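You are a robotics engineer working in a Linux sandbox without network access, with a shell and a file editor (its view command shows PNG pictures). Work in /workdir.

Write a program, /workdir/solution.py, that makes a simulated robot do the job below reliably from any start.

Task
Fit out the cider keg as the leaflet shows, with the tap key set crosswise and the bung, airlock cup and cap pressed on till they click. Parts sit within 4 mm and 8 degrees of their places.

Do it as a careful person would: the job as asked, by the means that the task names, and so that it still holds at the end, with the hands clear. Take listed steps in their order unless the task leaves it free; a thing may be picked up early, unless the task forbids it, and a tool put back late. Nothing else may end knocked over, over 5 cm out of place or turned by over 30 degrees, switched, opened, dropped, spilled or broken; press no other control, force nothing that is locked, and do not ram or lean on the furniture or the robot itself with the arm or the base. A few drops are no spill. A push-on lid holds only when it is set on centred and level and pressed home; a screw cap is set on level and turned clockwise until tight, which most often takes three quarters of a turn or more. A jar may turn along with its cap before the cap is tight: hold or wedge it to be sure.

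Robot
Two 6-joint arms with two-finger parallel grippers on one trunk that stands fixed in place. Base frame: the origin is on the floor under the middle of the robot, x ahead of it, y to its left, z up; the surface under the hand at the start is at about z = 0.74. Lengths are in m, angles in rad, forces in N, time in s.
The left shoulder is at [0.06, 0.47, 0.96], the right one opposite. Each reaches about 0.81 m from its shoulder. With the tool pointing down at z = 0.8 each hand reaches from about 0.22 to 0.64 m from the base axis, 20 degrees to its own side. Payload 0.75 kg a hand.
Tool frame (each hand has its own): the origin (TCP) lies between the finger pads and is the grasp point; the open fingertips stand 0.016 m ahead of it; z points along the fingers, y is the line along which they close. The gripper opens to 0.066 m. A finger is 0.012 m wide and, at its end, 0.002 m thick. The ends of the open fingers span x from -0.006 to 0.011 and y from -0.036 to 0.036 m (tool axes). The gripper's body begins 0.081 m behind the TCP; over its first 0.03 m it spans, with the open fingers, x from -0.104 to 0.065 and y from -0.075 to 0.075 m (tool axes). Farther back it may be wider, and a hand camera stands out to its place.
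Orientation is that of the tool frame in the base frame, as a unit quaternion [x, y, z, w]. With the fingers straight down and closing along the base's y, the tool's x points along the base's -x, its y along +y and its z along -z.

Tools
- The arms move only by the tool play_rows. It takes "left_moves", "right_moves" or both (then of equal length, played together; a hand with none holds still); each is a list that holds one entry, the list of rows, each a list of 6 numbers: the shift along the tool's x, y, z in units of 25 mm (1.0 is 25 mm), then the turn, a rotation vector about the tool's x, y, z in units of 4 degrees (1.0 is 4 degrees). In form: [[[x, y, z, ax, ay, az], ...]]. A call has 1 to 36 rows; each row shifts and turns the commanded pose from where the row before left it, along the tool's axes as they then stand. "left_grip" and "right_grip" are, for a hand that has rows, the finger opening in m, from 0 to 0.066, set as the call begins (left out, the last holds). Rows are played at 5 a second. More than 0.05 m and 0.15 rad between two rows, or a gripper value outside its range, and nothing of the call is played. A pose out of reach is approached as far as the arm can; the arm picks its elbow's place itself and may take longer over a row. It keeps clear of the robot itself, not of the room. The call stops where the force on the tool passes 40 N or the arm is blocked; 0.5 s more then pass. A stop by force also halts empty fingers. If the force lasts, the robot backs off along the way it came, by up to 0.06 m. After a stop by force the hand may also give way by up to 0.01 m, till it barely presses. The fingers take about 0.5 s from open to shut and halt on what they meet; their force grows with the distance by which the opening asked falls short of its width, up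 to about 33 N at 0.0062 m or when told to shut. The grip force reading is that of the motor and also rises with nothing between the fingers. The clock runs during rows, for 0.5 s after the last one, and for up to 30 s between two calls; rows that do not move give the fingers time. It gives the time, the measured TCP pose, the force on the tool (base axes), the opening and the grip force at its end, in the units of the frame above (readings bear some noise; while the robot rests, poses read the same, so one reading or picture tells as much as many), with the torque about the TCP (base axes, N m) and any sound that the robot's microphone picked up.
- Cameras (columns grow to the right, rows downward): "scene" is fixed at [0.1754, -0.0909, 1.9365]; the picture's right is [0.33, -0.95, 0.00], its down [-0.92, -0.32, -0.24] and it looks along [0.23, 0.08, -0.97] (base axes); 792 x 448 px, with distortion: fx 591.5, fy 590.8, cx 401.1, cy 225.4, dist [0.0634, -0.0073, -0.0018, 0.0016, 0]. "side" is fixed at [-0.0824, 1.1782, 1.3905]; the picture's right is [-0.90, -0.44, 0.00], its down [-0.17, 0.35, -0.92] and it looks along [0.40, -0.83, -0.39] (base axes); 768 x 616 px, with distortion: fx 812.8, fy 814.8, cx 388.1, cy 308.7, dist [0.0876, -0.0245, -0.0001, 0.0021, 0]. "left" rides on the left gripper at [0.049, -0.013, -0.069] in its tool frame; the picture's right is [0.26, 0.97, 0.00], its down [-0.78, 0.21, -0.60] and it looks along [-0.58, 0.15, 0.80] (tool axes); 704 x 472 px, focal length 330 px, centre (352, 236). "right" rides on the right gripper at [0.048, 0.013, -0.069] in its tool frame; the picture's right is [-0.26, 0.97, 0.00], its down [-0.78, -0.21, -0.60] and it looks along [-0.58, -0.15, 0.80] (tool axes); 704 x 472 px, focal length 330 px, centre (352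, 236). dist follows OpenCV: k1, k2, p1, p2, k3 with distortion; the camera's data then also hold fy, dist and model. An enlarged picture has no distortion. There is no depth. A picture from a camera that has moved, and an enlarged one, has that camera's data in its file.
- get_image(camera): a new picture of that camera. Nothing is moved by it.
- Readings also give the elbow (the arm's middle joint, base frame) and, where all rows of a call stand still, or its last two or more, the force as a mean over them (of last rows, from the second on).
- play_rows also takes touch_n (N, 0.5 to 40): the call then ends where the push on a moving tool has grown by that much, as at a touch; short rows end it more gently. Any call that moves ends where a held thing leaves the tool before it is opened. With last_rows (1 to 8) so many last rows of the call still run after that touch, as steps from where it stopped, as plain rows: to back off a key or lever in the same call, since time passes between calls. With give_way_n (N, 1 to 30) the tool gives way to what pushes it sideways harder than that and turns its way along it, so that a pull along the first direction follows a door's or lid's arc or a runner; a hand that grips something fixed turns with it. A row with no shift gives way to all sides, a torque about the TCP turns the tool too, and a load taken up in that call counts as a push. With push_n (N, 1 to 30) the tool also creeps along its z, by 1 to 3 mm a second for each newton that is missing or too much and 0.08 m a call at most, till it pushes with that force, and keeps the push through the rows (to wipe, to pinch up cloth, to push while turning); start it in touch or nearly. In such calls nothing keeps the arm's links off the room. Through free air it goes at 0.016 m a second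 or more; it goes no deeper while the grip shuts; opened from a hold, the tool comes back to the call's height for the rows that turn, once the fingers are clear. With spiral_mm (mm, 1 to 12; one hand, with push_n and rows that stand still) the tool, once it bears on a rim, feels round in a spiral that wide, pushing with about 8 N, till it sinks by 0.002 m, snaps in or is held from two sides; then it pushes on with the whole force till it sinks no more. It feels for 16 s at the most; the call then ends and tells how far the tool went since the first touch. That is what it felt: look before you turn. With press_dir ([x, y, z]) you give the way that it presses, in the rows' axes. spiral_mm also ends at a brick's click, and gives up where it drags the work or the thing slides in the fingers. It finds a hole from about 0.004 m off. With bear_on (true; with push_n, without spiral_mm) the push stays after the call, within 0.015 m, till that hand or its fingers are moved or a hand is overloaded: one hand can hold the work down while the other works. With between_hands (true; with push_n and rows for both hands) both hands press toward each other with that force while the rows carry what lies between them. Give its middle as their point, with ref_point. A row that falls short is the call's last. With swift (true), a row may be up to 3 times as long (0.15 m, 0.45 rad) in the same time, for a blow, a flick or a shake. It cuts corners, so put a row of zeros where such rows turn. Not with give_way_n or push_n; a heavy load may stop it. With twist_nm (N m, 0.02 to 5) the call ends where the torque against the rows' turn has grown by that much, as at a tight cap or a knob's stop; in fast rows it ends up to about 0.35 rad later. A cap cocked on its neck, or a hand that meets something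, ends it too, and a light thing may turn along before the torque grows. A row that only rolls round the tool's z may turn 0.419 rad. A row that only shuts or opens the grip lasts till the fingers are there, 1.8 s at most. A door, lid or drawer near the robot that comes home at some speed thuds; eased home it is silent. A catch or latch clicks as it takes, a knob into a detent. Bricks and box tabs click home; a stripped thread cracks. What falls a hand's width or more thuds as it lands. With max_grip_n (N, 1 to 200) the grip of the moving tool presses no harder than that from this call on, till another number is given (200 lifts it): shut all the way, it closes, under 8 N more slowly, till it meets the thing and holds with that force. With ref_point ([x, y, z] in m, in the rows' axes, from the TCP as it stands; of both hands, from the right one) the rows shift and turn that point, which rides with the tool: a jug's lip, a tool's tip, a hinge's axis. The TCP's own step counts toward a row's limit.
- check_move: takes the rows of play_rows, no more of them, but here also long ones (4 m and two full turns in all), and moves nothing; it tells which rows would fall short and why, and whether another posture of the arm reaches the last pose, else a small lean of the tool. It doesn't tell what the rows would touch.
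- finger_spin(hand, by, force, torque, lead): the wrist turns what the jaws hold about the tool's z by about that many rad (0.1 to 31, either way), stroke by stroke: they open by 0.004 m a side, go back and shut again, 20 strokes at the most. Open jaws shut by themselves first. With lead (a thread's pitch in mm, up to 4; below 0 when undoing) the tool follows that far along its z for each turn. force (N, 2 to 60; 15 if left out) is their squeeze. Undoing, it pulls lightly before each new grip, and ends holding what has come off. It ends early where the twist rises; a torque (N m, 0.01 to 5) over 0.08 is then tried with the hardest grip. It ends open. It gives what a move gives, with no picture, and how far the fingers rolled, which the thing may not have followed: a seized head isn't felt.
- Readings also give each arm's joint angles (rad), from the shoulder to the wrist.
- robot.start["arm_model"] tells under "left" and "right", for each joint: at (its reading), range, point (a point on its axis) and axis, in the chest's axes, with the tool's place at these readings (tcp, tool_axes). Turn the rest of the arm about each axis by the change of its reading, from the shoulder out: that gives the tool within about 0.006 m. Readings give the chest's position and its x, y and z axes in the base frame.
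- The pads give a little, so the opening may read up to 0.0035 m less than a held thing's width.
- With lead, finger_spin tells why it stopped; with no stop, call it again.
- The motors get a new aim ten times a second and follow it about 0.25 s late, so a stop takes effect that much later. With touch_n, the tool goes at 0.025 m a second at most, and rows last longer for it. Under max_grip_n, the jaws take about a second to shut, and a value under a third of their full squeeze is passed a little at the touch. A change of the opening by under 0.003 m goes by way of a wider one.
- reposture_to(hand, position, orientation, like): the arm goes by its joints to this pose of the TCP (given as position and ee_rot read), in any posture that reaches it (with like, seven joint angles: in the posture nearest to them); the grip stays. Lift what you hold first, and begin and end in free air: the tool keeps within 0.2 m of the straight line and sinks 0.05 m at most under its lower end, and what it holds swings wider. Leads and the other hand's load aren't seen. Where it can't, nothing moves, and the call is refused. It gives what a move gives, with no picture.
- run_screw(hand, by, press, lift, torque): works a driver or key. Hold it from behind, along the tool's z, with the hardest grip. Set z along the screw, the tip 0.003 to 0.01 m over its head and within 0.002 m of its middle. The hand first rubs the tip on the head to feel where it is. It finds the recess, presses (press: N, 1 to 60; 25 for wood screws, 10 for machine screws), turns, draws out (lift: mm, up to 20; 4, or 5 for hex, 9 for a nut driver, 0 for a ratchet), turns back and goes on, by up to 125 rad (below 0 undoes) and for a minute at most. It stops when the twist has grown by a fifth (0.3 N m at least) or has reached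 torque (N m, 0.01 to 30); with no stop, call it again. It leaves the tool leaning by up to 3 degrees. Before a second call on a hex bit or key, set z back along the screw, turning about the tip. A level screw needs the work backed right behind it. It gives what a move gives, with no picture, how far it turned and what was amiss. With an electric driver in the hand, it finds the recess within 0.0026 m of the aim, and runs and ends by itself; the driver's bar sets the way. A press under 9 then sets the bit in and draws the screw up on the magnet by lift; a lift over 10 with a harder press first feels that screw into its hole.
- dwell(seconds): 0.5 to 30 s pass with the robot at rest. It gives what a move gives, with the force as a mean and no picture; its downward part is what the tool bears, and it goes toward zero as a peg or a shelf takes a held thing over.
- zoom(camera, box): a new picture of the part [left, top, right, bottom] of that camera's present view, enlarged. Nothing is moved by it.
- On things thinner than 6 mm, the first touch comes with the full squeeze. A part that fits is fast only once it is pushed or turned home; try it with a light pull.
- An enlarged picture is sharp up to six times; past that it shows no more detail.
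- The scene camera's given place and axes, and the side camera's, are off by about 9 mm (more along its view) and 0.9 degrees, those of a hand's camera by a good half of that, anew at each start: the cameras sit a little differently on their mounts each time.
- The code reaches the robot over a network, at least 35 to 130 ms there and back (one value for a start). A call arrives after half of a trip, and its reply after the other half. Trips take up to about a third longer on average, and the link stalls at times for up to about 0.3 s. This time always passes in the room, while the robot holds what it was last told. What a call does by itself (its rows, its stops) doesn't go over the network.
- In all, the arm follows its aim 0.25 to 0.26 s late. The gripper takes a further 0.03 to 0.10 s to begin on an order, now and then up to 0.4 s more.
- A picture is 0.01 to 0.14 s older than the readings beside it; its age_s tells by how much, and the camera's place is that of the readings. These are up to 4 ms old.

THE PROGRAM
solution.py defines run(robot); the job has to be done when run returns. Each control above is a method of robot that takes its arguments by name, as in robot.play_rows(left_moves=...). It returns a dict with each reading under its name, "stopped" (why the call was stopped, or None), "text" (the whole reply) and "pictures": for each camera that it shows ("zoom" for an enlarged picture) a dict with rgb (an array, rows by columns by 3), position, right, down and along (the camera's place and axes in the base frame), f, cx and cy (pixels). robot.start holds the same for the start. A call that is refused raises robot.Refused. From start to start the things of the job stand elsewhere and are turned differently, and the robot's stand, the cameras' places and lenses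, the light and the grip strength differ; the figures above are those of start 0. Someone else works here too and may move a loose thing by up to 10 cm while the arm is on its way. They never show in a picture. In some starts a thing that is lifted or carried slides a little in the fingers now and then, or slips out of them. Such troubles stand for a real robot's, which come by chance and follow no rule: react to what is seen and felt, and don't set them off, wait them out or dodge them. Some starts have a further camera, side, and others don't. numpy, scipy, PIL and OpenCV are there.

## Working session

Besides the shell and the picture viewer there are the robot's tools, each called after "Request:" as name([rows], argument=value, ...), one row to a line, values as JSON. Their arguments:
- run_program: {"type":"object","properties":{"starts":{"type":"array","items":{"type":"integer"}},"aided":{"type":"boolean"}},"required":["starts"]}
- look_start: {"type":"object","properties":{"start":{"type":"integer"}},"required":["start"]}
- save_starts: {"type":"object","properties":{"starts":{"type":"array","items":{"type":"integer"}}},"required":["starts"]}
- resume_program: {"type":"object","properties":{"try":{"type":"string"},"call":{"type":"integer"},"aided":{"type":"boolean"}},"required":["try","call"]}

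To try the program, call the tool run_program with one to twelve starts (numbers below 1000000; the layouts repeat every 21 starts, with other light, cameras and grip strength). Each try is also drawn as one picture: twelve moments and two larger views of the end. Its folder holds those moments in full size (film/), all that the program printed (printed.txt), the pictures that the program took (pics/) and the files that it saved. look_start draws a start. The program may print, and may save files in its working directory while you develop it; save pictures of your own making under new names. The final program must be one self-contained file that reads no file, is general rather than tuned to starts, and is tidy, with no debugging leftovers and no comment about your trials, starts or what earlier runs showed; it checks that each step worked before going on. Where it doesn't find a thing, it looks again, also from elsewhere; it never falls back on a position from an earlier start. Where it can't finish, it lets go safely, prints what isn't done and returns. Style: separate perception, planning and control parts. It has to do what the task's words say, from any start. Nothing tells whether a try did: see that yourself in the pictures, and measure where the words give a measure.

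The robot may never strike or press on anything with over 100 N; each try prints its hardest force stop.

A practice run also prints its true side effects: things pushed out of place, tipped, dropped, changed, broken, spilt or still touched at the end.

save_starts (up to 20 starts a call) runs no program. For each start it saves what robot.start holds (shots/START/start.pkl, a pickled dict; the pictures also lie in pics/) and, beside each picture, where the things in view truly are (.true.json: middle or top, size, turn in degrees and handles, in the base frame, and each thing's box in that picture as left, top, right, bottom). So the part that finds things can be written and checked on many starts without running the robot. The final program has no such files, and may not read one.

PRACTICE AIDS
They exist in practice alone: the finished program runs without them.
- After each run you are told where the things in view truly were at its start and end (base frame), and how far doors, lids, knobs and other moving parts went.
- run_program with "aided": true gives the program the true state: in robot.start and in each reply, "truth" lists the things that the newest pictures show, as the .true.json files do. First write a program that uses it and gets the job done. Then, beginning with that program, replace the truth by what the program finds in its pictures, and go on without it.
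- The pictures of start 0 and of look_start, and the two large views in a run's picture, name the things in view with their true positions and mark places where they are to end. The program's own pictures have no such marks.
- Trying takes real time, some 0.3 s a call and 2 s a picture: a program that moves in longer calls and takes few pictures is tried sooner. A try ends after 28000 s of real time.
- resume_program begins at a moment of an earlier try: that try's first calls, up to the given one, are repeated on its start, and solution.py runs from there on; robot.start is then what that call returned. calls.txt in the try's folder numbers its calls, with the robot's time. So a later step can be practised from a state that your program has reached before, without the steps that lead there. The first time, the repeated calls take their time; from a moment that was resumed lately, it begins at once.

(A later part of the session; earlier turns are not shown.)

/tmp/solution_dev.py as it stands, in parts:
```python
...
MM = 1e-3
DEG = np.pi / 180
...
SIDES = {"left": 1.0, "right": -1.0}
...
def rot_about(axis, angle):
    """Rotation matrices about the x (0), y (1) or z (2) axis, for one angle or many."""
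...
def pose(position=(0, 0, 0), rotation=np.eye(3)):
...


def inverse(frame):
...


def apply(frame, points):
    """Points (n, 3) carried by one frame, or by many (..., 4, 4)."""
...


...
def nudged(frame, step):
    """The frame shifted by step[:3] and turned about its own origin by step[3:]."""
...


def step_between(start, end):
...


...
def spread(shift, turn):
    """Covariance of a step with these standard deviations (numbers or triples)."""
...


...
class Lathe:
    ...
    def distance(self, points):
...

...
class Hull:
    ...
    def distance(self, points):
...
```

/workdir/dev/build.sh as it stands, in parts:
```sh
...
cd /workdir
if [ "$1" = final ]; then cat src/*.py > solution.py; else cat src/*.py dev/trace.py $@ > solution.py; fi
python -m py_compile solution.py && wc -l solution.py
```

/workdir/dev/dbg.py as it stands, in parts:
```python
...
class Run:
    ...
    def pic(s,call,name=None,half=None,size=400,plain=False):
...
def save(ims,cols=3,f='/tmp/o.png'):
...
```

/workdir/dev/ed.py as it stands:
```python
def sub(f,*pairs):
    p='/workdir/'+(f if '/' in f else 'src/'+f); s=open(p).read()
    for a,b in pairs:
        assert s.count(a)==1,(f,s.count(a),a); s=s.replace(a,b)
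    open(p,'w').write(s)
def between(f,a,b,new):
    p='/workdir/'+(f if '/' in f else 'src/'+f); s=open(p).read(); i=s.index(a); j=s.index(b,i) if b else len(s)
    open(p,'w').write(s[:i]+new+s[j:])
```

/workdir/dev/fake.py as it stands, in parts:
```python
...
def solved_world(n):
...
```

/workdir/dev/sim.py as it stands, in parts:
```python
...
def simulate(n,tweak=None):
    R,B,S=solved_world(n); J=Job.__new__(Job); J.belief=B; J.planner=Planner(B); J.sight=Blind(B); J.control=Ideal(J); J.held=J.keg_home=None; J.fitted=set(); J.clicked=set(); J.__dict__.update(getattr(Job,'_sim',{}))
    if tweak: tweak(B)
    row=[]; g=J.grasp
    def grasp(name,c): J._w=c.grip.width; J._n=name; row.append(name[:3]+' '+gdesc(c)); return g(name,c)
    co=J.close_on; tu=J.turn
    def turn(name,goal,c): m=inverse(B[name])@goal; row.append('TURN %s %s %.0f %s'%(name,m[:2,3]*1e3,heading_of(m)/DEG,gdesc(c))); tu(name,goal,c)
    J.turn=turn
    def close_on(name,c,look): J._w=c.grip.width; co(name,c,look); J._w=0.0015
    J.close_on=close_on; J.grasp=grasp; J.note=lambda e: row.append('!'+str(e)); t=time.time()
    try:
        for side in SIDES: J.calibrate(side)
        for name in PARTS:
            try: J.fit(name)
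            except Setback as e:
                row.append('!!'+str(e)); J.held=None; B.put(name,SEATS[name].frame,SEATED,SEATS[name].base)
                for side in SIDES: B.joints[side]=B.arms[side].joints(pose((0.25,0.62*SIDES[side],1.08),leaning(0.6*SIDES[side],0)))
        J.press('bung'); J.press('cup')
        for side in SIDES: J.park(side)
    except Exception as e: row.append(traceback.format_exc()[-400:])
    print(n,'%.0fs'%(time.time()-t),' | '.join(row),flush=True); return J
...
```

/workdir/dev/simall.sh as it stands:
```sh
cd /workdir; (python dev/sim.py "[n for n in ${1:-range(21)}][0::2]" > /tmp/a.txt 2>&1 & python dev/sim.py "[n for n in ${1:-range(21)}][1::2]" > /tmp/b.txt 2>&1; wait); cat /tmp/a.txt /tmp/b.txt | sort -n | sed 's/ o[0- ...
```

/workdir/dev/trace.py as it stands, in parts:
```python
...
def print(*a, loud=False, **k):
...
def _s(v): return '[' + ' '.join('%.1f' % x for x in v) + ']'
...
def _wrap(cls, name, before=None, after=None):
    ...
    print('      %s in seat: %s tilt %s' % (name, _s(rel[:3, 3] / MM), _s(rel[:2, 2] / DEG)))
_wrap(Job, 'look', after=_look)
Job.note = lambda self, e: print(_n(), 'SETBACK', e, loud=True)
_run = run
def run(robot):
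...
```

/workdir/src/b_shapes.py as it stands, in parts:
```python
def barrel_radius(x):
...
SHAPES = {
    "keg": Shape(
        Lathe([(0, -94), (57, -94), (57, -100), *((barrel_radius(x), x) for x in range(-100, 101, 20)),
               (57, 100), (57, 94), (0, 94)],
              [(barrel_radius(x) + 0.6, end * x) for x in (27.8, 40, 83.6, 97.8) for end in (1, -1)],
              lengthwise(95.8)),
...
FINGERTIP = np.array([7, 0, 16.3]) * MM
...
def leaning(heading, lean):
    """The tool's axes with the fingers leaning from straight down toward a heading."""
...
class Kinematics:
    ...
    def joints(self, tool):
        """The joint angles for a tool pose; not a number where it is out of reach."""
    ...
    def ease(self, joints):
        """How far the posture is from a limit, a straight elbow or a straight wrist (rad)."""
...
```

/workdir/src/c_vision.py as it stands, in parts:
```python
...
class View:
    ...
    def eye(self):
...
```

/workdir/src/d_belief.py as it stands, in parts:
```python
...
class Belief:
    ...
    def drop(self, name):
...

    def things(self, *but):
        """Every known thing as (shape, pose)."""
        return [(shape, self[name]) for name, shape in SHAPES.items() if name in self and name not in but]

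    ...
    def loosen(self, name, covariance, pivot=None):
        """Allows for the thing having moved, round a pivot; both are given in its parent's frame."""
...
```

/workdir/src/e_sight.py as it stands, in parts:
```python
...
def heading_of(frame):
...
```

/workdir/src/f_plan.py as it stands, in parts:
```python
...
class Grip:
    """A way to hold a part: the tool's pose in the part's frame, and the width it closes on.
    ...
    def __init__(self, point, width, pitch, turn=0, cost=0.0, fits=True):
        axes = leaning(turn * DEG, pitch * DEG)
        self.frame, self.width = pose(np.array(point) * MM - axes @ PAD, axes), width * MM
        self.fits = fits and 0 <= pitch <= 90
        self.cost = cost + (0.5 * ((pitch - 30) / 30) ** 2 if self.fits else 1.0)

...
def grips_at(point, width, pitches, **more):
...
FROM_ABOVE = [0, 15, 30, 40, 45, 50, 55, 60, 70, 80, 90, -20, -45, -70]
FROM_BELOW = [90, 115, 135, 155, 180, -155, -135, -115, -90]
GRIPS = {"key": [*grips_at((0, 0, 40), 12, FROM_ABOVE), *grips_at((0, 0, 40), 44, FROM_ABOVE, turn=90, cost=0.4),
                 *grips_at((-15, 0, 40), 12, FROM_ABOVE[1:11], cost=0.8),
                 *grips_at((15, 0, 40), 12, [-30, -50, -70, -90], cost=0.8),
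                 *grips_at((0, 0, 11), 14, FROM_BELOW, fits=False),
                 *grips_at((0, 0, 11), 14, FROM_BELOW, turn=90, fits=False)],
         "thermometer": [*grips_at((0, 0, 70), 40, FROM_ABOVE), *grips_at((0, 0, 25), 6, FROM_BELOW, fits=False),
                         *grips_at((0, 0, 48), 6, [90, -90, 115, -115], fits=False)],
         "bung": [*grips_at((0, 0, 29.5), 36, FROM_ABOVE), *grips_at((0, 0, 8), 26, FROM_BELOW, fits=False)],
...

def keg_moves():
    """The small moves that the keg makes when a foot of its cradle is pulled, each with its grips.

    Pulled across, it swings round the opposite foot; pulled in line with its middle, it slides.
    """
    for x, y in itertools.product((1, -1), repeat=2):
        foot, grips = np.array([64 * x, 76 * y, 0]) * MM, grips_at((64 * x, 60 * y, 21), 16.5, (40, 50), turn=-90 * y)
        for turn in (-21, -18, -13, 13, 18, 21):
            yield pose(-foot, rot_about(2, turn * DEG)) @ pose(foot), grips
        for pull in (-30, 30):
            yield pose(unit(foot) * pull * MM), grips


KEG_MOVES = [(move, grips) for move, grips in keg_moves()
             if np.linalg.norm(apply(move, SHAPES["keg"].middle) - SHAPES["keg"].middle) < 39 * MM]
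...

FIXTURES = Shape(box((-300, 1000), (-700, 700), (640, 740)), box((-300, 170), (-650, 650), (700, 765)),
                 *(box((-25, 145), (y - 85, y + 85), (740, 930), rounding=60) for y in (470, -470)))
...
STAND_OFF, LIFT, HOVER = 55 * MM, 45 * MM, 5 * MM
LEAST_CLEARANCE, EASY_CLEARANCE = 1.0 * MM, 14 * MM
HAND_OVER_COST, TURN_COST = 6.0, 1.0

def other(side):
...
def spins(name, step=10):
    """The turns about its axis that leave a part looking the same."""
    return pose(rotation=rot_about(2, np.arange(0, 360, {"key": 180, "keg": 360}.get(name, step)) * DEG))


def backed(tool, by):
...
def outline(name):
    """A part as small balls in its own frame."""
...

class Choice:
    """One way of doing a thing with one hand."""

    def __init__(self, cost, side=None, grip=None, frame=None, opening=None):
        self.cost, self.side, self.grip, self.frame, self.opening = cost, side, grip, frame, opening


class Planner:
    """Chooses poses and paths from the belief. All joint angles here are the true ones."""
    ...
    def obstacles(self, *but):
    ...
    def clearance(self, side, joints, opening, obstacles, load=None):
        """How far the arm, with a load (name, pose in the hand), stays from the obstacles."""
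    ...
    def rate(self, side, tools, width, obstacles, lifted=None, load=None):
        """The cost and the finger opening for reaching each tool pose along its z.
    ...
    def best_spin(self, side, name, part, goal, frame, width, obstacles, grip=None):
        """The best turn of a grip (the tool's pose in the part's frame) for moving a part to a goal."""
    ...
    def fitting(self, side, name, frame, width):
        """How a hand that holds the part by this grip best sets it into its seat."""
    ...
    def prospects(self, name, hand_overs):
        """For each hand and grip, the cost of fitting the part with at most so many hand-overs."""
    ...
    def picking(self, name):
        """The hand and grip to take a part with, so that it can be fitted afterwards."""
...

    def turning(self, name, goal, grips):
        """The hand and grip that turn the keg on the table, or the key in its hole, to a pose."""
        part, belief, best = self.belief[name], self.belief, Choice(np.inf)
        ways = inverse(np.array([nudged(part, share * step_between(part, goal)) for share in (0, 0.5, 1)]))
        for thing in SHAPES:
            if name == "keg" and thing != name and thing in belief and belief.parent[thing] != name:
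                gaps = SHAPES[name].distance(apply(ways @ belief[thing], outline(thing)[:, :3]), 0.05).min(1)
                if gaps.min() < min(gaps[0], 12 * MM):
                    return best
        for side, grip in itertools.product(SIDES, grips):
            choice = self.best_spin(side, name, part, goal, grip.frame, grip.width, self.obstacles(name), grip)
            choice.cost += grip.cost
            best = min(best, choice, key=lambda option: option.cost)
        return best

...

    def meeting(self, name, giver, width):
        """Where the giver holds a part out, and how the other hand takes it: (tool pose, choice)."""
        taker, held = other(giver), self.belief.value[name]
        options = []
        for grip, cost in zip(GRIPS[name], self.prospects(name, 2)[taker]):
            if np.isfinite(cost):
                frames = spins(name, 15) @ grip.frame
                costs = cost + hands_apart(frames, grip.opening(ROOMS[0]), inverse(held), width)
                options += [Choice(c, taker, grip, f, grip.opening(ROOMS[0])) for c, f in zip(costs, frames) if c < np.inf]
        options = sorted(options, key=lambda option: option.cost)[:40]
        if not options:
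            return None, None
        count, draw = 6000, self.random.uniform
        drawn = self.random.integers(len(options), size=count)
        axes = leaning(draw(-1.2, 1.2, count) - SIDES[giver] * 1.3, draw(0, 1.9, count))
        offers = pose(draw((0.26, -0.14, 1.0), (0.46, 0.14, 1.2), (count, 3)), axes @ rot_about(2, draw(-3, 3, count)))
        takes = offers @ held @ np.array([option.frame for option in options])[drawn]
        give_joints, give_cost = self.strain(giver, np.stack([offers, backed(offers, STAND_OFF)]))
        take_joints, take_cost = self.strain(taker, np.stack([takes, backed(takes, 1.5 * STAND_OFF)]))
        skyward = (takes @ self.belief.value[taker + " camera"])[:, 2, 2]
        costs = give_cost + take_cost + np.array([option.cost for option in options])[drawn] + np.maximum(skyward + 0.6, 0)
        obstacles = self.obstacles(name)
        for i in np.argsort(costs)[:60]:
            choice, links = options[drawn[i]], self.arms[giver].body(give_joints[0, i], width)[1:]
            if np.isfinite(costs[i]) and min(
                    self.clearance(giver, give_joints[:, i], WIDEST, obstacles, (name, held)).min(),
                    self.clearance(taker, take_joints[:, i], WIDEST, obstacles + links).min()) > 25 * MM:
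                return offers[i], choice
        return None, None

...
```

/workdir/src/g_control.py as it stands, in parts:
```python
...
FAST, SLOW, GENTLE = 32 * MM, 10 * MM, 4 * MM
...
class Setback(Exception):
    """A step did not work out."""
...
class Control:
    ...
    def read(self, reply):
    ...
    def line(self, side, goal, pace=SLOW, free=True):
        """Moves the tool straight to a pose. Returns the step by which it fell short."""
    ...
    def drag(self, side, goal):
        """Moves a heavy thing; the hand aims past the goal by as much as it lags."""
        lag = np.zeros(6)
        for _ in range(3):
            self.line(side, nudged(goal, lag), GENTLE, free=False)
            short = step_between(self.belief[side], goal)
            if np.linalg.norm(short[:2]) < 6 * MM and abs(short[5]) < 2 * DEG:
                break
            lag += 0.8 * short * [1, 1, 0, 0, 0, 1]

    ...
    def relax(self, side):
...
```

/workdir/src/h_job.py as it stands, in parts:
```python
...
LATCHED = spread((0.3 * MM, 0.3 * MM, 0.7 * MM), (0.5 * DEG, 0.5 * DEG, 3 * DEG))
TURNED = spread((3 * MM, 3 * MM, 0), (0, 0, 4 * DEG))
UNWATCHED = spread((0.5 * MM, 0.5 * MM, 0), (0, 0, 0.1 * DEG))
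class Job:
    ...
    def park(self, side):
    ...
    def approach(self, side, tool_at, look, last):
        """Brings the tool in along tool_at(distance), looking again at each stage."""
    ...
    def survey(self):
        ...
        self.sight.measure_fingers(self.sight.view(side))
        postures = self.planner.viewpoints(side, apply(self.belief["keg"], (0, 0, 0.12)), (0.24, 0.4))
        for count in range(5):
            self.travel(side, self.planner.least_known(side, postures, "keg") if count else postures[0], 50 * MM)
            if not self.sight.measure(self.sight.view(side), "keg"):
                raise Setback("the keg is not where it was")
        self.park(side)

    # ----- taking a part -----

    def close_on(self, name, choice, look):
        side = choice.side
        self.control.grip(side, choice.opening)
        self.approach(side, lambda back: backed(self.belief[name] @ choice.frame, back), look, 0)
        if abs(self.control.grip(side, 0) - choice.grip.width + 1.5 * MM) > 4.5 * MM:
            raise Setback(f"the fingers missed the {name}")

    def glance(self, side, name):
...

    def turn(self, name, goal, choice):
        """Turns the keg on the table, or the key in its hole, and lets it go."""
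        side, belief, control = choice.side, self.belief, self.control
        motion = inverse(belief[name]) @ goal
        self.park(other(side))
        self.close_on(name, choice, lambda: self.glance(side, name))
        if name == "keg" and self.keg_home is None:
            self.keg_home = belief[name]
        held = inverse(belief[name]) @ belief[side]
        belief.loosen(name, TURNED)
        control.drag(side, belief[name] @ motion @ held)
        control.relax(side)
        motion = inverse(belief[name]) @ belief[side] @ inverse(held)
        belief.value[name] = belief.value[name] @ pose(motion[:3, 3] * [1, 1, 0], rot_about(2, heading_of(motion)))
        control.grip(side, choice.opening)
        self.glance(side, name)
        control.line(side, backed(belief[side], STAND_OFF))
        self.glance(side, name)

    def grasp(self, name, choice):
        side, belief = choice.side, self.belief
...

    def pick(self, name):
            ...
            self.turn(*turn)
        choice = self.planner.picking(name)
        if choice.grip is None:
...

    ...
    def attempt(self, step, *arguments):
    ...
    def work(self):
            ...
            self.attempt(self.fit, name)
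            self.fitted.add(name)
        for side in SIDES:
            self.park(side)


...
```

```bash
cd /workdir && python - <<'EOF'
exec(open('/workdir/dev/ed.py').read())
sub('f_plan.py',("(-650, 650), (700, 765))","(-650, 650), (700, 820))"),
("FROM_BELOW = [90, 115, 135, 155, 180, -155, -135, -115, -90]","FROM_BELOW = [90, 115, 135, 145, 155, 180, -155, -145, -135, -115, -90]"),
("""                         *grips_at((0, 0, 48), 6,""","""                         *grips_at((0, 0, 11), 6, FROM_BELOW, cost=0.6, fits=False),
                         *grips_at((0, 0, 48), 6,"""),
("        self.cost = cost + (0.5","        self.cost = cost + (0.5"))
EOF
cat > /tmp/t3.py <<'EOF'
exec(open('/tmp/t1.py').read().split("if __name__")[0])
for n in (9,11):
    R,B,S=solved_world(n); P=Planner(B); K=B['keg']
    for move,grips in KEG_MOVES:
        B.value['keg']=K@move
        c=[min(P.fitting(s,'key',g.frame,g.width).cost for g in GRIPS['key'] if g.fits) for s in SIDES]; B.value['keg']=K
        if min(c)<9:
            t=[P.best_spin(s,'keg',K,K@move,g.frame,g.width,P.obstacles('keg'),g).cost for s in SIDES for g in grips]
            print(n,(grips[0].frame[:2,3]*1e3).round(0),'%.0f'%(heading_of(move)/DEG),(move[:2,3]*1e3).round(0),'fit %.1f/%.1f'%tuple(c),np.round(t,1),P.turning('keg',K@move,grips).cost)
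EOF
python /tmp/t3.py
```

```text
9 [64. 63.] 13 [-19.  12.] fit 2.7/inf [inf inf inf inf] inf
9 [64. 63.] 18 [-27.  16.] fit 2.2/inf [inf inf inf inf] inf
9 [ 64. -63.] 18 [20. 23.] fit 3.5/inf [inf inf inf inf] inf
9 [-64.  63.] 13 [-15. -16.] fit 2.9/inf [inf inf inf inf] inf
9 [-64.  63.] 18 [-20. -23.] fit 2.4/inf [inf inf inf inf] inf
9 [-64.  63.] 21 [-23. -28.] fit 2.2/inf [inf inf inf inf] inf
9 [-64. -63.] 21 [ 31. -18.] fit 6.2/inf [inf inf inf inf] inf
11 [64. 63.] -18 [ 20. -23.] fit inf/3.0 [inf inf inf inf] inf
11 [64. 63.] 13 [-19.  12.] fit 2.7/inf [inf inf inf inf] inf
11 [64. 63.] 18 [-27.  16.] fit 2.2/inf [inf inf inf inf] inf
11 [ 64. -63.] -18 [-27. -16.] fit inf/2.3 [inf inf inf inf] inf
11 [ 64. -63.] -13 [-19. -12.] fit inf/2.8 [inf inf inf inf] inf
11 [ 64. -63.] 18 [20. 23.] fit 3.7/inf [inf inf inf inf] inf
11 [-64.  63.] 13 [-15. -16.] fit 3.6/inf [inf inf inf inf] inf
11 [-64.  63.] 18 [-20. -23.] fit 2.5/inf [inf inf inf inf] inf
11 [-64.  63.] 21 [-23. -28.] fit 2.3/inf [inf inf inf inf] inf
11 [-64. -63.] -21 [-23.  28.] fit inf/2.5 [inf inf inf inf] inf
11 [-64. -63.] -18 [-20.  23.] fit inf/2.7 [inf inf inf inf] inf
11 [-64. -63.] -13 [-15.  16.] fit inf/5.6 [inf inf inf inf] inf
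```

```bash
cd /workdir && cat > /tmp/t4.py <<'EOF'
exec(open('/workdir/dev/dbg.py').read())
R=Run('029_start9')
for c in (50,51,81,82,111,112): k,a,r=R.T['calls'][c-1]; print(c,k,r.get('left_joint angles'),r.get('left_moment'),r.get('left_finger_gap'))
save([cv2.resize(R.pic(c),None,fx=.7,fy=.7) for c in (48,54)],2)
EOF
python /tmp/t4.py; grep -E "search scene keg|s/keg" runs/029_start9/log.txt | head -5 | cut -c1-120
```

```text
50 play_rows [0.658, 0.56, 0.0, 1.283, -0.278, 0.864, 0.742] [-0.4, -0.07, -0.21] 0.0431
51 play_rows [0.709, 0.651, 0.0, 1.122, -0.41, 1.087, 1.141] [-0.03, -0.19, -0.21] 0.0431
81 play_rows [0.712, 0.654, 0.0, 1.121, -0.415, 1.093, 1.148] [-0.28, -0.08, -0.23] 0.0431
82 play_rows [0.712, 0.654, 0.0, 1.121, -0.415, 1.094, 1.148] [0.28, 0.02, 0.18] 0.0431
111 play_rows [0.712, 0.654, 0.0, 1.119, -0.419, 1.094, 1.154] [-0.27, -0.15, -0.21] 0.0431
112 play_rows [0.712, 0.656, 0.0, 1.117, -0.419, 1.098, 1.155] [0.04, 0.15, 0.05] 0.0431
   #4 search scene keg [573.7 142.7 831.5] tilt 0
   #61 see s/keg 0.30 n181 d[0.8 -0.8 0.2][0.0 0.0 -3.1] sd[3.1 3.1 1.4]
   #62 search scene keg [574.3 140.5 831.5] tilt 0
   #91 see s/keg 0.28 n181 d[1.6 0.1 0.0][0.0 0.0 -2.6] sd[3.1 3.1 1.0]
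   #92 search scene keg [574.1 140.6 831.5] tilt 0
```

```bash
cd /workdir && cat > /tmp/t3.py <<'EOF'
exec(open('/tmp/t1.py').read().split("if __name__")[0])
for n in (9,11):
    R,B,S=solved_world(n); P=Planner(B); K=B['keg']
    for x,y in ((-1,1),(1,1),(1,-1),(-1,-1)):
        side='left' if y>0 else 'right'; row=[]
        for p in (25,30,35,40,45,50):
            g=Grip((64*x,62*y,19),16.5,p,turn=-90*y); T=K@g.frame; q=B.arms[side].joints(np.stack([T,backed(T,.02),backed(T,.055)]))
            if np.isnan(q).any(): row.append('p%d reach'%p); continue
            c={k:P.clearance(side,q,0.027,[(SHAPES[k],B[k])]).min() for k in SHAPES if k in B}; k=min(c,key=c.get); c2={a:b for a,b in c.items() if a!='keg'}; k2=min(c2,key=c2.get)
            row.append('p%d e%.2f keg %.0f %s %.0f'%(p,B.arms[side].ease(q).min(),c['keg']*1e3,k2[:4],c2[k2]*1e3))
        print(n,x,y,' | '.join(row))
EOF
python /tmp/t3.py
```

```text
9 -1 1 p25 e0.53 keg -25 tall 6 | p30 e0.52 keg -17 tall 0 | p35 e0.52 keg -9 tall -4 | p40 e0.50 keg -2 tall -8 | p45 e0.48 keg 5 tall -13 | p50 e0.45 keg 5 tall -22
9 1 1 p25 e0.13 keg -25 tall 12 | p30 e0.15 keg -17 tall 7 | p35 e0.15 keg -9 tall 1 | p40 e0.15 keg -2 tall -6 | p45 e0.14 keg 5 tall -13 | p50 e0.12 keg 5 tall -20
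9 1 -1 p25 reach | p30 reach | p35 reach | p40 reach | p45 reach | p50 reach
9 -1 -1 p25 reach | p30 reach | p35 reach | p40 e-0.10 keg -2 leaf -27 | p45 e-0.04 keg 5 leaf -25 | p50 e-0.01 keg 5 leaf -21
11 -1 1 p25 e0.47 keg -25 bung 23 | p30 e0.48 keg -17 bung 18 | p35 e0.47 keg -9 bung 14 | p40 e0.47 keg -2 bung 10 | p45 e0.45 keg 5 bung 5 | p50 e0.43 keg 5 bung 0
11 1 1 p25 e0.06 keg -25 tall -19 | p30 e0.09 keg -17 tall -24 | p35 e0.11 keg -9 tall -24 | p40 e0.11 keg -2 tall -25 | p45 e0.11 keg 5 tall -25 | p50 e0.10 keg 5 tall -29
11 1 -1 p25 reach | p30 e-0.02 keg -17 low  27 | p35 e0.04 keg -9 low  23 | p40 e0.06 keg -2 cup 18 | p45 e0.08 keg 5 low  9 | p50 e0.08 keg 5 low  0
11 -1 -1 p25 e0.38 keg -25 cup -21 | p30 e0.40 keg -17 cup -22 | p35 e0.38 keg -9 cup -19 | p40 e0.37 keg -2 cup -17 | p45 e0.38 keg 5 cup -16 | p50 e0.39 keg 5 cup -18
```

```bash
cd /workdir && cat > /tmp/t3.py <<'EOF'
exec(open('/tmp/t1.py').read().split("if __name__")[0])
def pushes():
    for x,side,z in itertools.product((-86,-65,-45,0,45,65,86),(1,-1),(100,125)):
        p=np.array([x,side*np.sqrt(barrel_radius(x)**2-(z-96)**2),z])*MM; n=np.array([0,-side,0.])
        turns=leaning(-side*np.pi/2+np.arange(-60,61,20)[:,None]*DEG,np.arange(20,81,10)*DEG).reshape(-1,3,3)
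        frames=pose(p-6*MM*n-turns@FINGERTIP,turns); spin=np.cross(p,n)[2]/0.1**2
        for d in (30,45,60,75):
            yield (x,side,z,d),nudged(np.eye(4),np.r_[n,0,0,spin]*d*MM/(1+(spin*0.1)**2)),frames
for n in (9,11,19):
    R,B,S=solved_world(n); P=Planner(B); K=B['keg']; out=[]
    for key,move,frames in pushes():
        goal=K@move; ways=inverse(np.array([nudged(K,s*step_between(K,goal)) for s in (0.5,1)]))
        sweep=min(SHAPES['keg'].distance(apply(ways@B[t],outline(t)[:,:3]),0.05).min() for t in SHAPES if t!='keg' and t in B)
        if sweep<0.005: continue
        c=[P.rate(s,K@frames,0.0,P.obstacles(),[goal@frames],'keg')[0].min() for s in SIDES]
        if min(c)==np.inf: continue
        B.value['keg']=goal; f=[min(v) for v in P.prospects('key',0).values()]; B.value['keg']=K
        if min(f)<7: print(n,key,'%.0f'%(heading_of(move)/DEG),'shift %.0f'%(np.linalg.norm(apply(move,SHAPES['keg'].middle)-SHAPES['keg'].middle)*1e3),'sweep %.0f'%(sweep*1e3),'push %.1f/%.1f'%tuple(c),'fit %.1f/%.1f'%tuple(f))
EOF
python /tmp/t3.py | awk '{c[$1]++; if (c[$1]<=12) print}'
```

```text
9 (-86, 1, 100, 60) 17 shift 27 sweep 34 push 1.7/inf fit 4.2/inf
9 (-86, 1, 100, 75) 21 shift 33 sweep 22 push 1.9/inf fit 3.7/inf
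9 (-86, 1, 125, 60) 17 shift 27 sweep 34 push 1.3/inf fit 4.2/inf
9 (-86, 1, 125, 75) 21 shift 33 sweep 22 push 1.4/inf fit 3.7/inf
9 (-65, 1, 100, 60) 16 shift 35 sweep 29 push 1.9/inf fit 6.5/inf
9 (-65, 1, 100, 75) 20 shift 44 sweep 16 push 1.9/inf fit 4.0/inf
9 (-65, 1, 125, 60) 16 shift 35 sweep 29 push 1.2/inf fit 6.5/inf
9 (-65, 1, 125, 75) 20 shift 44 sweep 16 push 1.2/inf fit 4.0/inf
11 (-86, -1, 100, 75) -21 shift 33 sweep 12 push inf/2.6 fit inf/4.7
11 (-86, -1, 125, 75) -21 shift 33 sweep 12 push inf/1.9 fit inf/4.7
11 (45, 1, 100, 45) -10 shift 42 sweep 22 push 3.0/inf fit inf/6.9
11 (45, 1, 100, 60) -13 shift 56 sweep 15 push 3.6/inf fit inf/3.9
11 (45, 1, 125, 45) -10 shift 42 sweep 22 push 1.9/inf fit inf/6.9
11 (45, 1, 125, 60) -13 shift 56 sweep 15 push 2.1/inf fit inf/3.9
11 (65, 1, 125, 45) -12 shift 37 sweep 27 push 2.2/inf fit inf/4.4
11 (65, 1, 125, 60) -16 shift 49 sweep 22 push 2.5/inf fit inf/3.7
11 (65, 1, 125, 75) -20 shift 62 sweep 14 push 5.6/inf fit inf/3.2
11 (86, 1, 125, 45) -13 shift 32 sweep 33 push 2.7/inf fit inf/4.4
11 (86, 1, 125, 60) -17 shift 42 sweep 29 push 7.5/inf fit inf/3.6
19 (-86, 1, 100, 75) 21 shift 33 sweep 50 push 1.7/inf fit 4.2/inf
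19 (-86, 1, 125, 75) 21 shift 33 sweep 50 push 1.3/inf fit 4.2/inf
19 (-86, -1, 100, 30) -8 shift 13 sweep 35 push 3.2/2.2 fit inf/4.0
19 (-86, -1, 100, 45) -13 shift 20 sweep 21 push 3.2/2.3 fit inf/3.7
19 (-86, -1, 100, 60) -17 shift 27 sweep 11 push 3.2/2.4 fit inf/3.5
19 (-86, -1, 100, 75) -21 shift 33 sweep 6 push 3.2/2.7 fit inf/3.3
19 (-86, -1, 125, 30) -8 shift 13 sweep 35 push 2.0/2.0 fit inf/4.0
19 (-86, -1, 125, 45) -13 shift 20 sweep 21 push 2.0/2.0 fit inf/3.7
19 (-86, -1, 125, 60) -17 shift 27 sweep 11 push 2.0/2.1 fit inf/3.5
19 (-86, -1, 125, 75) -21 shift 33 sweep 6 push 2.0/2.2 fit inf/3.3
19 (-65, -1, 100, 30) -8 shift 17 sweep 32 push inf/2.1 fit inf/4.1
19 (-65, -1, 100, 45) -12 shift 26 sweep 16 push inf/2.1 fit inf/3.9
```

```bash
cd /workdir && python - <<'EOF'
exec(open('/workdir/dev/ed.py').read())
between('f_plan.py',"\n\ndef keg_moves():","FIXTURES =","\n")
between('f_plan.py',"    def turning(self","    def meeting(self",'''    def supposing(self, name, frame):
        """A planner for the room as it would be with a thing at another pose."""
        belief = copy.copy(self.belief)
        belief.value = {**belief.value, name: inverse(belief[belief.parent[name]]) @ frame}
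        return Planner(belief)

    def in_reach(self, name):
        return min(map(min, self.prospects(name, 0).values())) < HAND_OVER_COST

    def key_turning(self):
        """The turn of the key in its block that spares the most trouble later, if any does."""
        key, obstacles, best = self.belief["key"], self.obstacles("key"), Choice(self.picking("key").cost - 1)
        for turn in (-25, 25, -45, 45, -70, 70) if best.cost > HAND_OVER_COST - 1 else ():
            move = pose(rotation=rot_about(2, turn * DEG))
            choice = min((self.best_spin(side, "key", key, key @ move, grip.frame, grip.width, obstacles, grip)
                          for side in SIDES for grip in GRIPS["key"] if grip.fits), key=Choice.total)
            choice.move, choice.cost = move, 0.5 * choice.total()
            if choice.cost < best.cost:
                choice.cost += self.supposing("key", key @ move).picking("key").cost
                best = min(best, choice, key=lambda option: option.cost)
        return best

    def shoving(self, trouble):
        """The push on the keg's side that lessens trouble(planner) the most, if any does."""
        keg, obstacles, best = self.belief["keg"], self.obstacles(), Choice(trouble(self) - 1)
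        others = np.vstack([apply(self.belief[name], outline(name)[:, :3]) for name in SHAPES
                            if name != "keg" and name in self.belief and not self.belief.rides_on(name, "keg")])
        for frames, twist in keg_pushes():
            for length in np.array([30, 45, 60, 75]) * MM:
                goal, move = keg @ nudged(np.eye(4), twist * length), nudged(np.eye(4), twist * (length + 1.5 * HOVER))
                gaps = SHAPES["keg"].distance(apply(inverse(np.array([keg, goal])), others), 0.05)
                if (gaps[1] < np.minimum(gaps[0], 15 * MM)).any():
                    break
                costs = {side: 0.5 * self.rate(side, keg @ frames, 0, obstacles, [goal @ frames], "keg")[0] for side in SIDES}
                side = min(SIDES, key=lambda side: costs[side].min())
                if costs[side].min() < best.cost:
                    cost = costs[side].min() + trouble(self.supposing("keg", goal))
                    if cost < best.cost:
                        best = Choice(cost, side, frame=frames[costs[side].argmin()], move=move)
        return best

''')
sub('f_plan.py',
("HAND_OVER_COST, TURN_COST = 6.0, 1.0","HAND_OVER_COST = 6.0\nKEG_GYRATION = 100 * MM"),
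("""{"key": 180, "keg": 360}.get(name, step))""","""180 if name == "key" else step)"""),
('''class Choice:
    """One way of doing a thing with one hand."""

    def __init__(self, cost, side=None, grip=None, frame=None, opening=None):
        self.cost, self.side, self.grip, self.frame, self.opening = cost, side, grip, frame, opening
''','''def keg_pushes():
    """Pushes on the keg's side: tool poses to start from, and the keg's step for each metre pushed."""
    for x, end in itertools.product((-84, -60, 0, 60, 84), (1, -1)):
        point = np.array([x, end * (np.sqrt(barrel_radius(x) ** 2 - 20 ** 2) + HOVER / MM), 116]) * MM
        turns = leaning((np.arange(-60, 61, 20)[:, None] - 90 * end) * DEG, np.arange(20, 81, 10) * DEG).reshape(-1, 3, 3)
        spin = -end * point[0] / KEG_GYRATION ** 2
        yield pose(point - turns @ FINGERTIP, turns), np.array([0, -end, 0, 0, 0, spin]) / (1 + (spin * KEG_GYRATION) ** 2)


def straying(keg, home):
    """How far the keg is out of place, as a share of what may be left at the end."""
    points = np.array([np.zeros(3), SHAPES["keg"].middle])
    shift = np.linalg.norm(apply(keg, points) - apply(home, points), axis=1).max()
    return max(shift / (44 * MM), abs(heading_of(inverse(home) @ keg)) / (26 * DEG))


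class Choice:
    """One way of doing a thing with one hand. The tool's frame and the move are in the thing's frame."""

    def __init__(self, cost, side=None, grip=None, frame=None, opening=None, move=None):
        self.cost, self.side, self.grip, self.frame, self.opening, self.move = cost, side, grip, frame, opening, move

    def total(self):
        return self.cost + self.grip.cost
'''))
sub('d_belief.py',("    def things(self, *but):",'''    def rides_on(self, name, base):
        return name is not None and (name == base or self.rides_on(self.parent[name], base))

    def things(self, *but):'''))
sub('f_plan.py',("if name != \"keg\" and name in self.belief and not","if name in self.belief and not"))
sub('g_control.py',("if np.linalg.norm(short[:2]) < 6 * MM and abs(short[5]) < 2 * DEG:","if np.linalg.norm(short[:2]) < 6 * MM:"),
("lag += 0.8 * short * [1, 1, 0, 0, 0, 1]","lag[:2] += 0.8 * short[:2]"))
between('h_job.py',"    def turn(self, name, goal, choice):","    def grasp(self","")
between('h_job.py',"        for _ in range(3):\n            turn = self.planner.rearr","        choice = self.planner.picking(name)","        self.bring_in_reach(name)\n")
sub('h_job.py',("    # ----- taking a part -----\n",'''    # ----- bringing things within reach -----

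    def shove_keg(self, trouble):
        """Pushes the keg with the fingertips if that lessens the trouble. False if it doesn't."""
        choice, belief = self.planner.shoving(trouble), self.belief
        side = choice.side
        if side is None:
            return False
        self.park(other(side))
        self.control.grip(side, 0)
        self.approach(side, lambda back: backed(belief["keg"] @ choice.frame, back), lambda: self.glance(side, "keg"), 0)
        belief.value["keg"] = belief["keg"] @ choice.move
        self.control.drag(side, belief["keg"] @ choice.frame)
        self.control.relax(side)
        self.control.line(side, backed(belief[side], STAND_OFF))
        self.park(side)
        belief.drop("keg")
        self.survey()
        return True

    def turn_key(self):
        """Turns the key in its block if it can then be taken with a better grip."""
        choice, belief = self.planner.key_turning(), self.belief
        side = choice.side
        if side is None:
            return
        self.park(other(side))
        self.close_on("key", choice, lambda: self.glance(side, "key"))
        held = inverse(belief["key"]) @ belief[side]
        belief.loosen("key", TURNED)
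        self.control.line(side, belief["key"] @ choice.move @ held, GENTLE, free=False)
        self.control.relax(side)
        turn = heading_of(inverse(belief["key"]) @ belief[side] @ inverse(held))
        belief.value["key"] = belief.value["key"] @ pose(rotation=rot_about(2, turn))
        self.control.grip(side, choice.opening)
        self.control.line(side, backed(belief[side], STAND_OFF))
        self.glance(side, "key")

    def bring_in_reach(self, name):
        def trouble(planner):
            stray = straying(planner.belief["keg"], self.keg_home)
            return planner.picking(name).cost + stray + 5 * (stray > 1)

        for _ in range(3):
            if self.planner.in_reach(name):
                break
            if self.keg_home is None:
                self.keg_home = self.belief["keg"]
            if not self.shove_keg(trouble):
                break
        if self.belief.parent[name] == "tall block":
            self.turn_key()

    def put_keg_back(self):
        while self.keg_home is not None and straying(self.belief["keg"], self.keg_home) > 1:
            if not self.shove_keg(lambda planner: 10 * straying(planner.belief["keg"], self.keg_home)):
                raise Setback("the keg can't be pushed back")

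    # ----- taking a part -----
'''),
("TURNED = spread((3 * MM, 3 * MM, 0), (0, 0, 4 * DEG))","TURNED = spread((1 * MM, 1 * MM, 0), (0, 0, 4 * DEG))"),
("""            self.fitted.add(name)
""","""            self.fitted.add(name)
        self.attempt(self.put_keg_back)
"""))
between('dev/sim.py',"    co=J.close_on; tu=J.turn","    def close_on",'''    co=J.close_on; J.survey=lambda: None; B.drop=lambda n: None
    for meth in ('shoving','key_turning'):
        def wrapped(*a,old=getattr(J.planner,meth),meth=meth):
            c=old(*a)
            if c.side: row.append('%s %s %s %.0f c%.1f'%(meth.upper(),c.side[0],(c.move[:2,3]*1e3).round(0),heading_of(c.move)/DEG,c.cost))
            return c
        setattr(J.planner,meth,wrapped)
''')
sub('dev/trace.py',("_wrap(Job, 'look', after=_look)","""_wrap(Job, 'look', after=_look)
for _k in ('shoving', 'key_turning'):
    _wrap(Planner, _k, after=lambda self, c, out, *a, _k=_k: print('  ', _k, out.side and (out.side, _s(out.frame[:3, 3] / MM), _s(out.move[:2, 3] / MM), '%.0f c%.1f' % (heading_of(out.move) / DEG, out.cost))))"""))
EOF
bash dev/simall.sh "[9,11,19,17]" 200; dev/build.sh
```

```text
                                                      ^^^^^^^^
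                                                      ^^^^^^^^
                                                      ^^^^^^^^
    s.belief.opening[side]=o if o>0 else (s.job._w if s.job._w else 0)-1.5*MM; return s.belief.opening[side]
    s.belief.opening[side]=o if o>0 else (s.job._w if s.job._w else 0)-1.5*MM; return s.belief.opening[side]
    s.belief.opening[side]=o if o>0 else (s.job._w if s.job._w else 0)-1.5*MM; return s.belief.opening[side]
    self.control.grip(side, 0)
    self.control.grip(side, 0)
    self.control.grip(side, 0)
    ~~~~~~~~~~~~~~~~~^^^^^^^^^
    ~~~~~~~~~~~~~~~~~^^^^^^^^^
    ~~~~~~~~~~~~~~~~~^^^^^^^^^
  File "/workdir/dev/sim.py", line 12, in grip
  File "/workdir/dev/sim.py", line 12, in grip
  File "/workdir/dev/sim.py", line 12, in grip
  File "/workdir/src/h_job.py", line 87, in shove_keg
  File "/workdir/src/h_job.py", line 87, in shove_keg
  File "/workdir/src/h_job.py", line 87, in shove_keg
AttributeError: 'Job' object has no attribute '_w'
AttributeError: 'Job' object has no attribute '_w'
AttributeError: 'Job' object has no attribute '_w'
9 8s SHOVING l [  0. -48.] 23 c6.1 | ~~~~^^^^^^^^^
11 6s SHOVING l [  0. -39.] -13 c15.2 | ~~~~^^^^^^^^^
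17 9s KEY_TURNING l [0. 0.] -70 c11.5 | key L x-15 z40 w12 p40 c10.8 | key R x-15 z40 w12 p60 c3.4 | the L z25 w6 p180 c7.7 | the R z70 w40 p50 c0.7 | bun R z30 w36 p40 c1.5 | cup R z58 w36 p45 c0.6 |
19 6s SHOVING l [  0. -48.] 23 c7.2 | ~~~~^^^^^^^^^
2089 solution.py
```

```bash
cd /workdir; ls; wc -l src/*.py dev/*.py; cat dev/sim.py; cat dev/simall.sh; cat dev/build.sh
```

```text
__pycache__
dev
pics
runs
shots
solution.py
src
start0
   229 src/a_math.py
   175 src/b_shapes.py
   237 src/c_vision.py
   103 src/d_belief.py
   290 src/e_sight.py
   420 src/f_plan.py
   166 src/g_control.py
   360 src/h_job.py
    41 dev/ba.py
    83 dev/base.py
    64 dev/dbg.py
    17 dev/e1.py
    30 dev/e2.py
    34 dev/e3.py
    22 dev/e4.py
    15 dev/e5.py
     8 dev/ed.py
    35 dev/fake.py
    13 dev/kegmodel.py
    19 dev/map.py
    19 dev/rect.py
    17 dev/sheet.py
    47 dev/sim.py
   109 dev/trace.py
    21 dev/x1.py
    16 dev/x2.py
    17 dev/x3.py
    16 dev/x4.py
  2623 total
exec(open('/workdir/dev/dbg.py').read()); exec(open('/workdir/dev/fake.py').read())
import traceback
class Ideal(Control):
    def __init__(s,job): s.job=job; s.belief=job.belief; s.snaps=s.pops=0; s.worst=1; s.n=0
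    def follow(s,side,path,pace,free=True,**k):
        s.belief.joints[side]=path[-1]-s.belief.value[side]; s.n+=1
    def push(s,*a,**k): s.snaps+=SEATS[s.job._n].clicks
    def tap(s,*a): s.snaps+=1
    def relax(s,*a): pass
    def force(s,*a): return 0
    def grip(s,side,o,*a):
        s.belief.opening[side]=o if o>0 else (s.job._w if s.job._w else 0)-1.5*MM; return s.belief.opening[side]
class Blind(Sight):
    def __init__(s,B): s.belief=B
    def view(s,*a): return None
    def measure(s,*a): return True
    def check(s,*a): return True
    def measure_fingers(s,*a): return True
    def confirm(s,*a): return []
    def track(s,*a): return True
def simulate(n,tweak=None):
    R,B,S=solved_world(n); J=Job.__new__(Job); J.belief=B; J.planner=Planner(B); J.sight=Blind(B); J.control=Ideal(J); J.held=J.keg_home=None; J.fitted=set(); J.clicked=set(); J.__dict__.update(getattr(Job,'_sim',{}))
    if tweak: tweak(B)
    row=[]; g=J.grasp
    def grasp(name,c): J._w=c.grip.width; J._n=name; row.append(name[:3]+' '+gdesc(c)); return g(name,c)
    co=J.close_on; J.survey=lambda: None; B.drop=lambda n: None
    for meth in ('shoving','key_turning'):
        def wrapped(*a,old=getattr(J.planner,meth),meth=meth):
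            c=old(*a)
            if c.side: row.append('%s %s %s %.0f c%.1f'%(meth.upper(),c.side[0],(c.move[:2,3]*1e3).round(0),heading_of(c.move)/DEG,c.cost))
            return c
        setattr(J.planner,meth,wrapped)
    def close_on(name,c,look): J._w=c.grip.width; co(name,c,look); J._w=0.0015
    J.close_on=close_on; J.grasp=grasp; J.note=lambda e: row.append('!'+str(e)); t=time.time()
    try:
        for side in SIDES: J.calibrate(side)
        for name in PARTS:
            try: J.fit(name)
            except Setback as e:
                row.append('!!'+str(e)); J.held=None; B.put(name,SEATS[name].frame,SEATED,SEATS[name].base)
                for side in SIDES: B.joints[side]=B.arms[side].joints(pose((0.25,0.62*SIDES[side],1.08),leaning(0.6*SIDES[side],0)))
        J.press('bung'); J.press('cup')
        for side in SIDES: J.park(side)
    except Exception as e: row.append(traceback.format_exc()[-400:])
    print(n,'%.0fs'%(time.time()-t),' | '.join(row),flush=True); return J
if __name__=='__main__':
    for n in eval(sys.argv[1]): simulate(n)
cd /workdir; (python dev/sim.py "[n for n in ${1:-range(21)}][0::2]" > /tmp/a.txt 2>&1 & python dev/sim.py "[n for n in ${1:-range(21)}][1::2]" > /tmp/b.txt 2>&1; wait); cat /tmp/a.txt /tmp/b.txt | sort -n | sed 's/ o[0-9]* / /g; s/ x0 / /g' | cut -c1-${2:-330}
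#!/bin/bash
# build.sh [final]
cd /workdir
if [ "$1" = final ]; then cat src/*.py > solution.py; else cat src/*.py dev/trace.py $@ > solution.py; fi
python -m py_compile solution.py && wc -l solution.py
```

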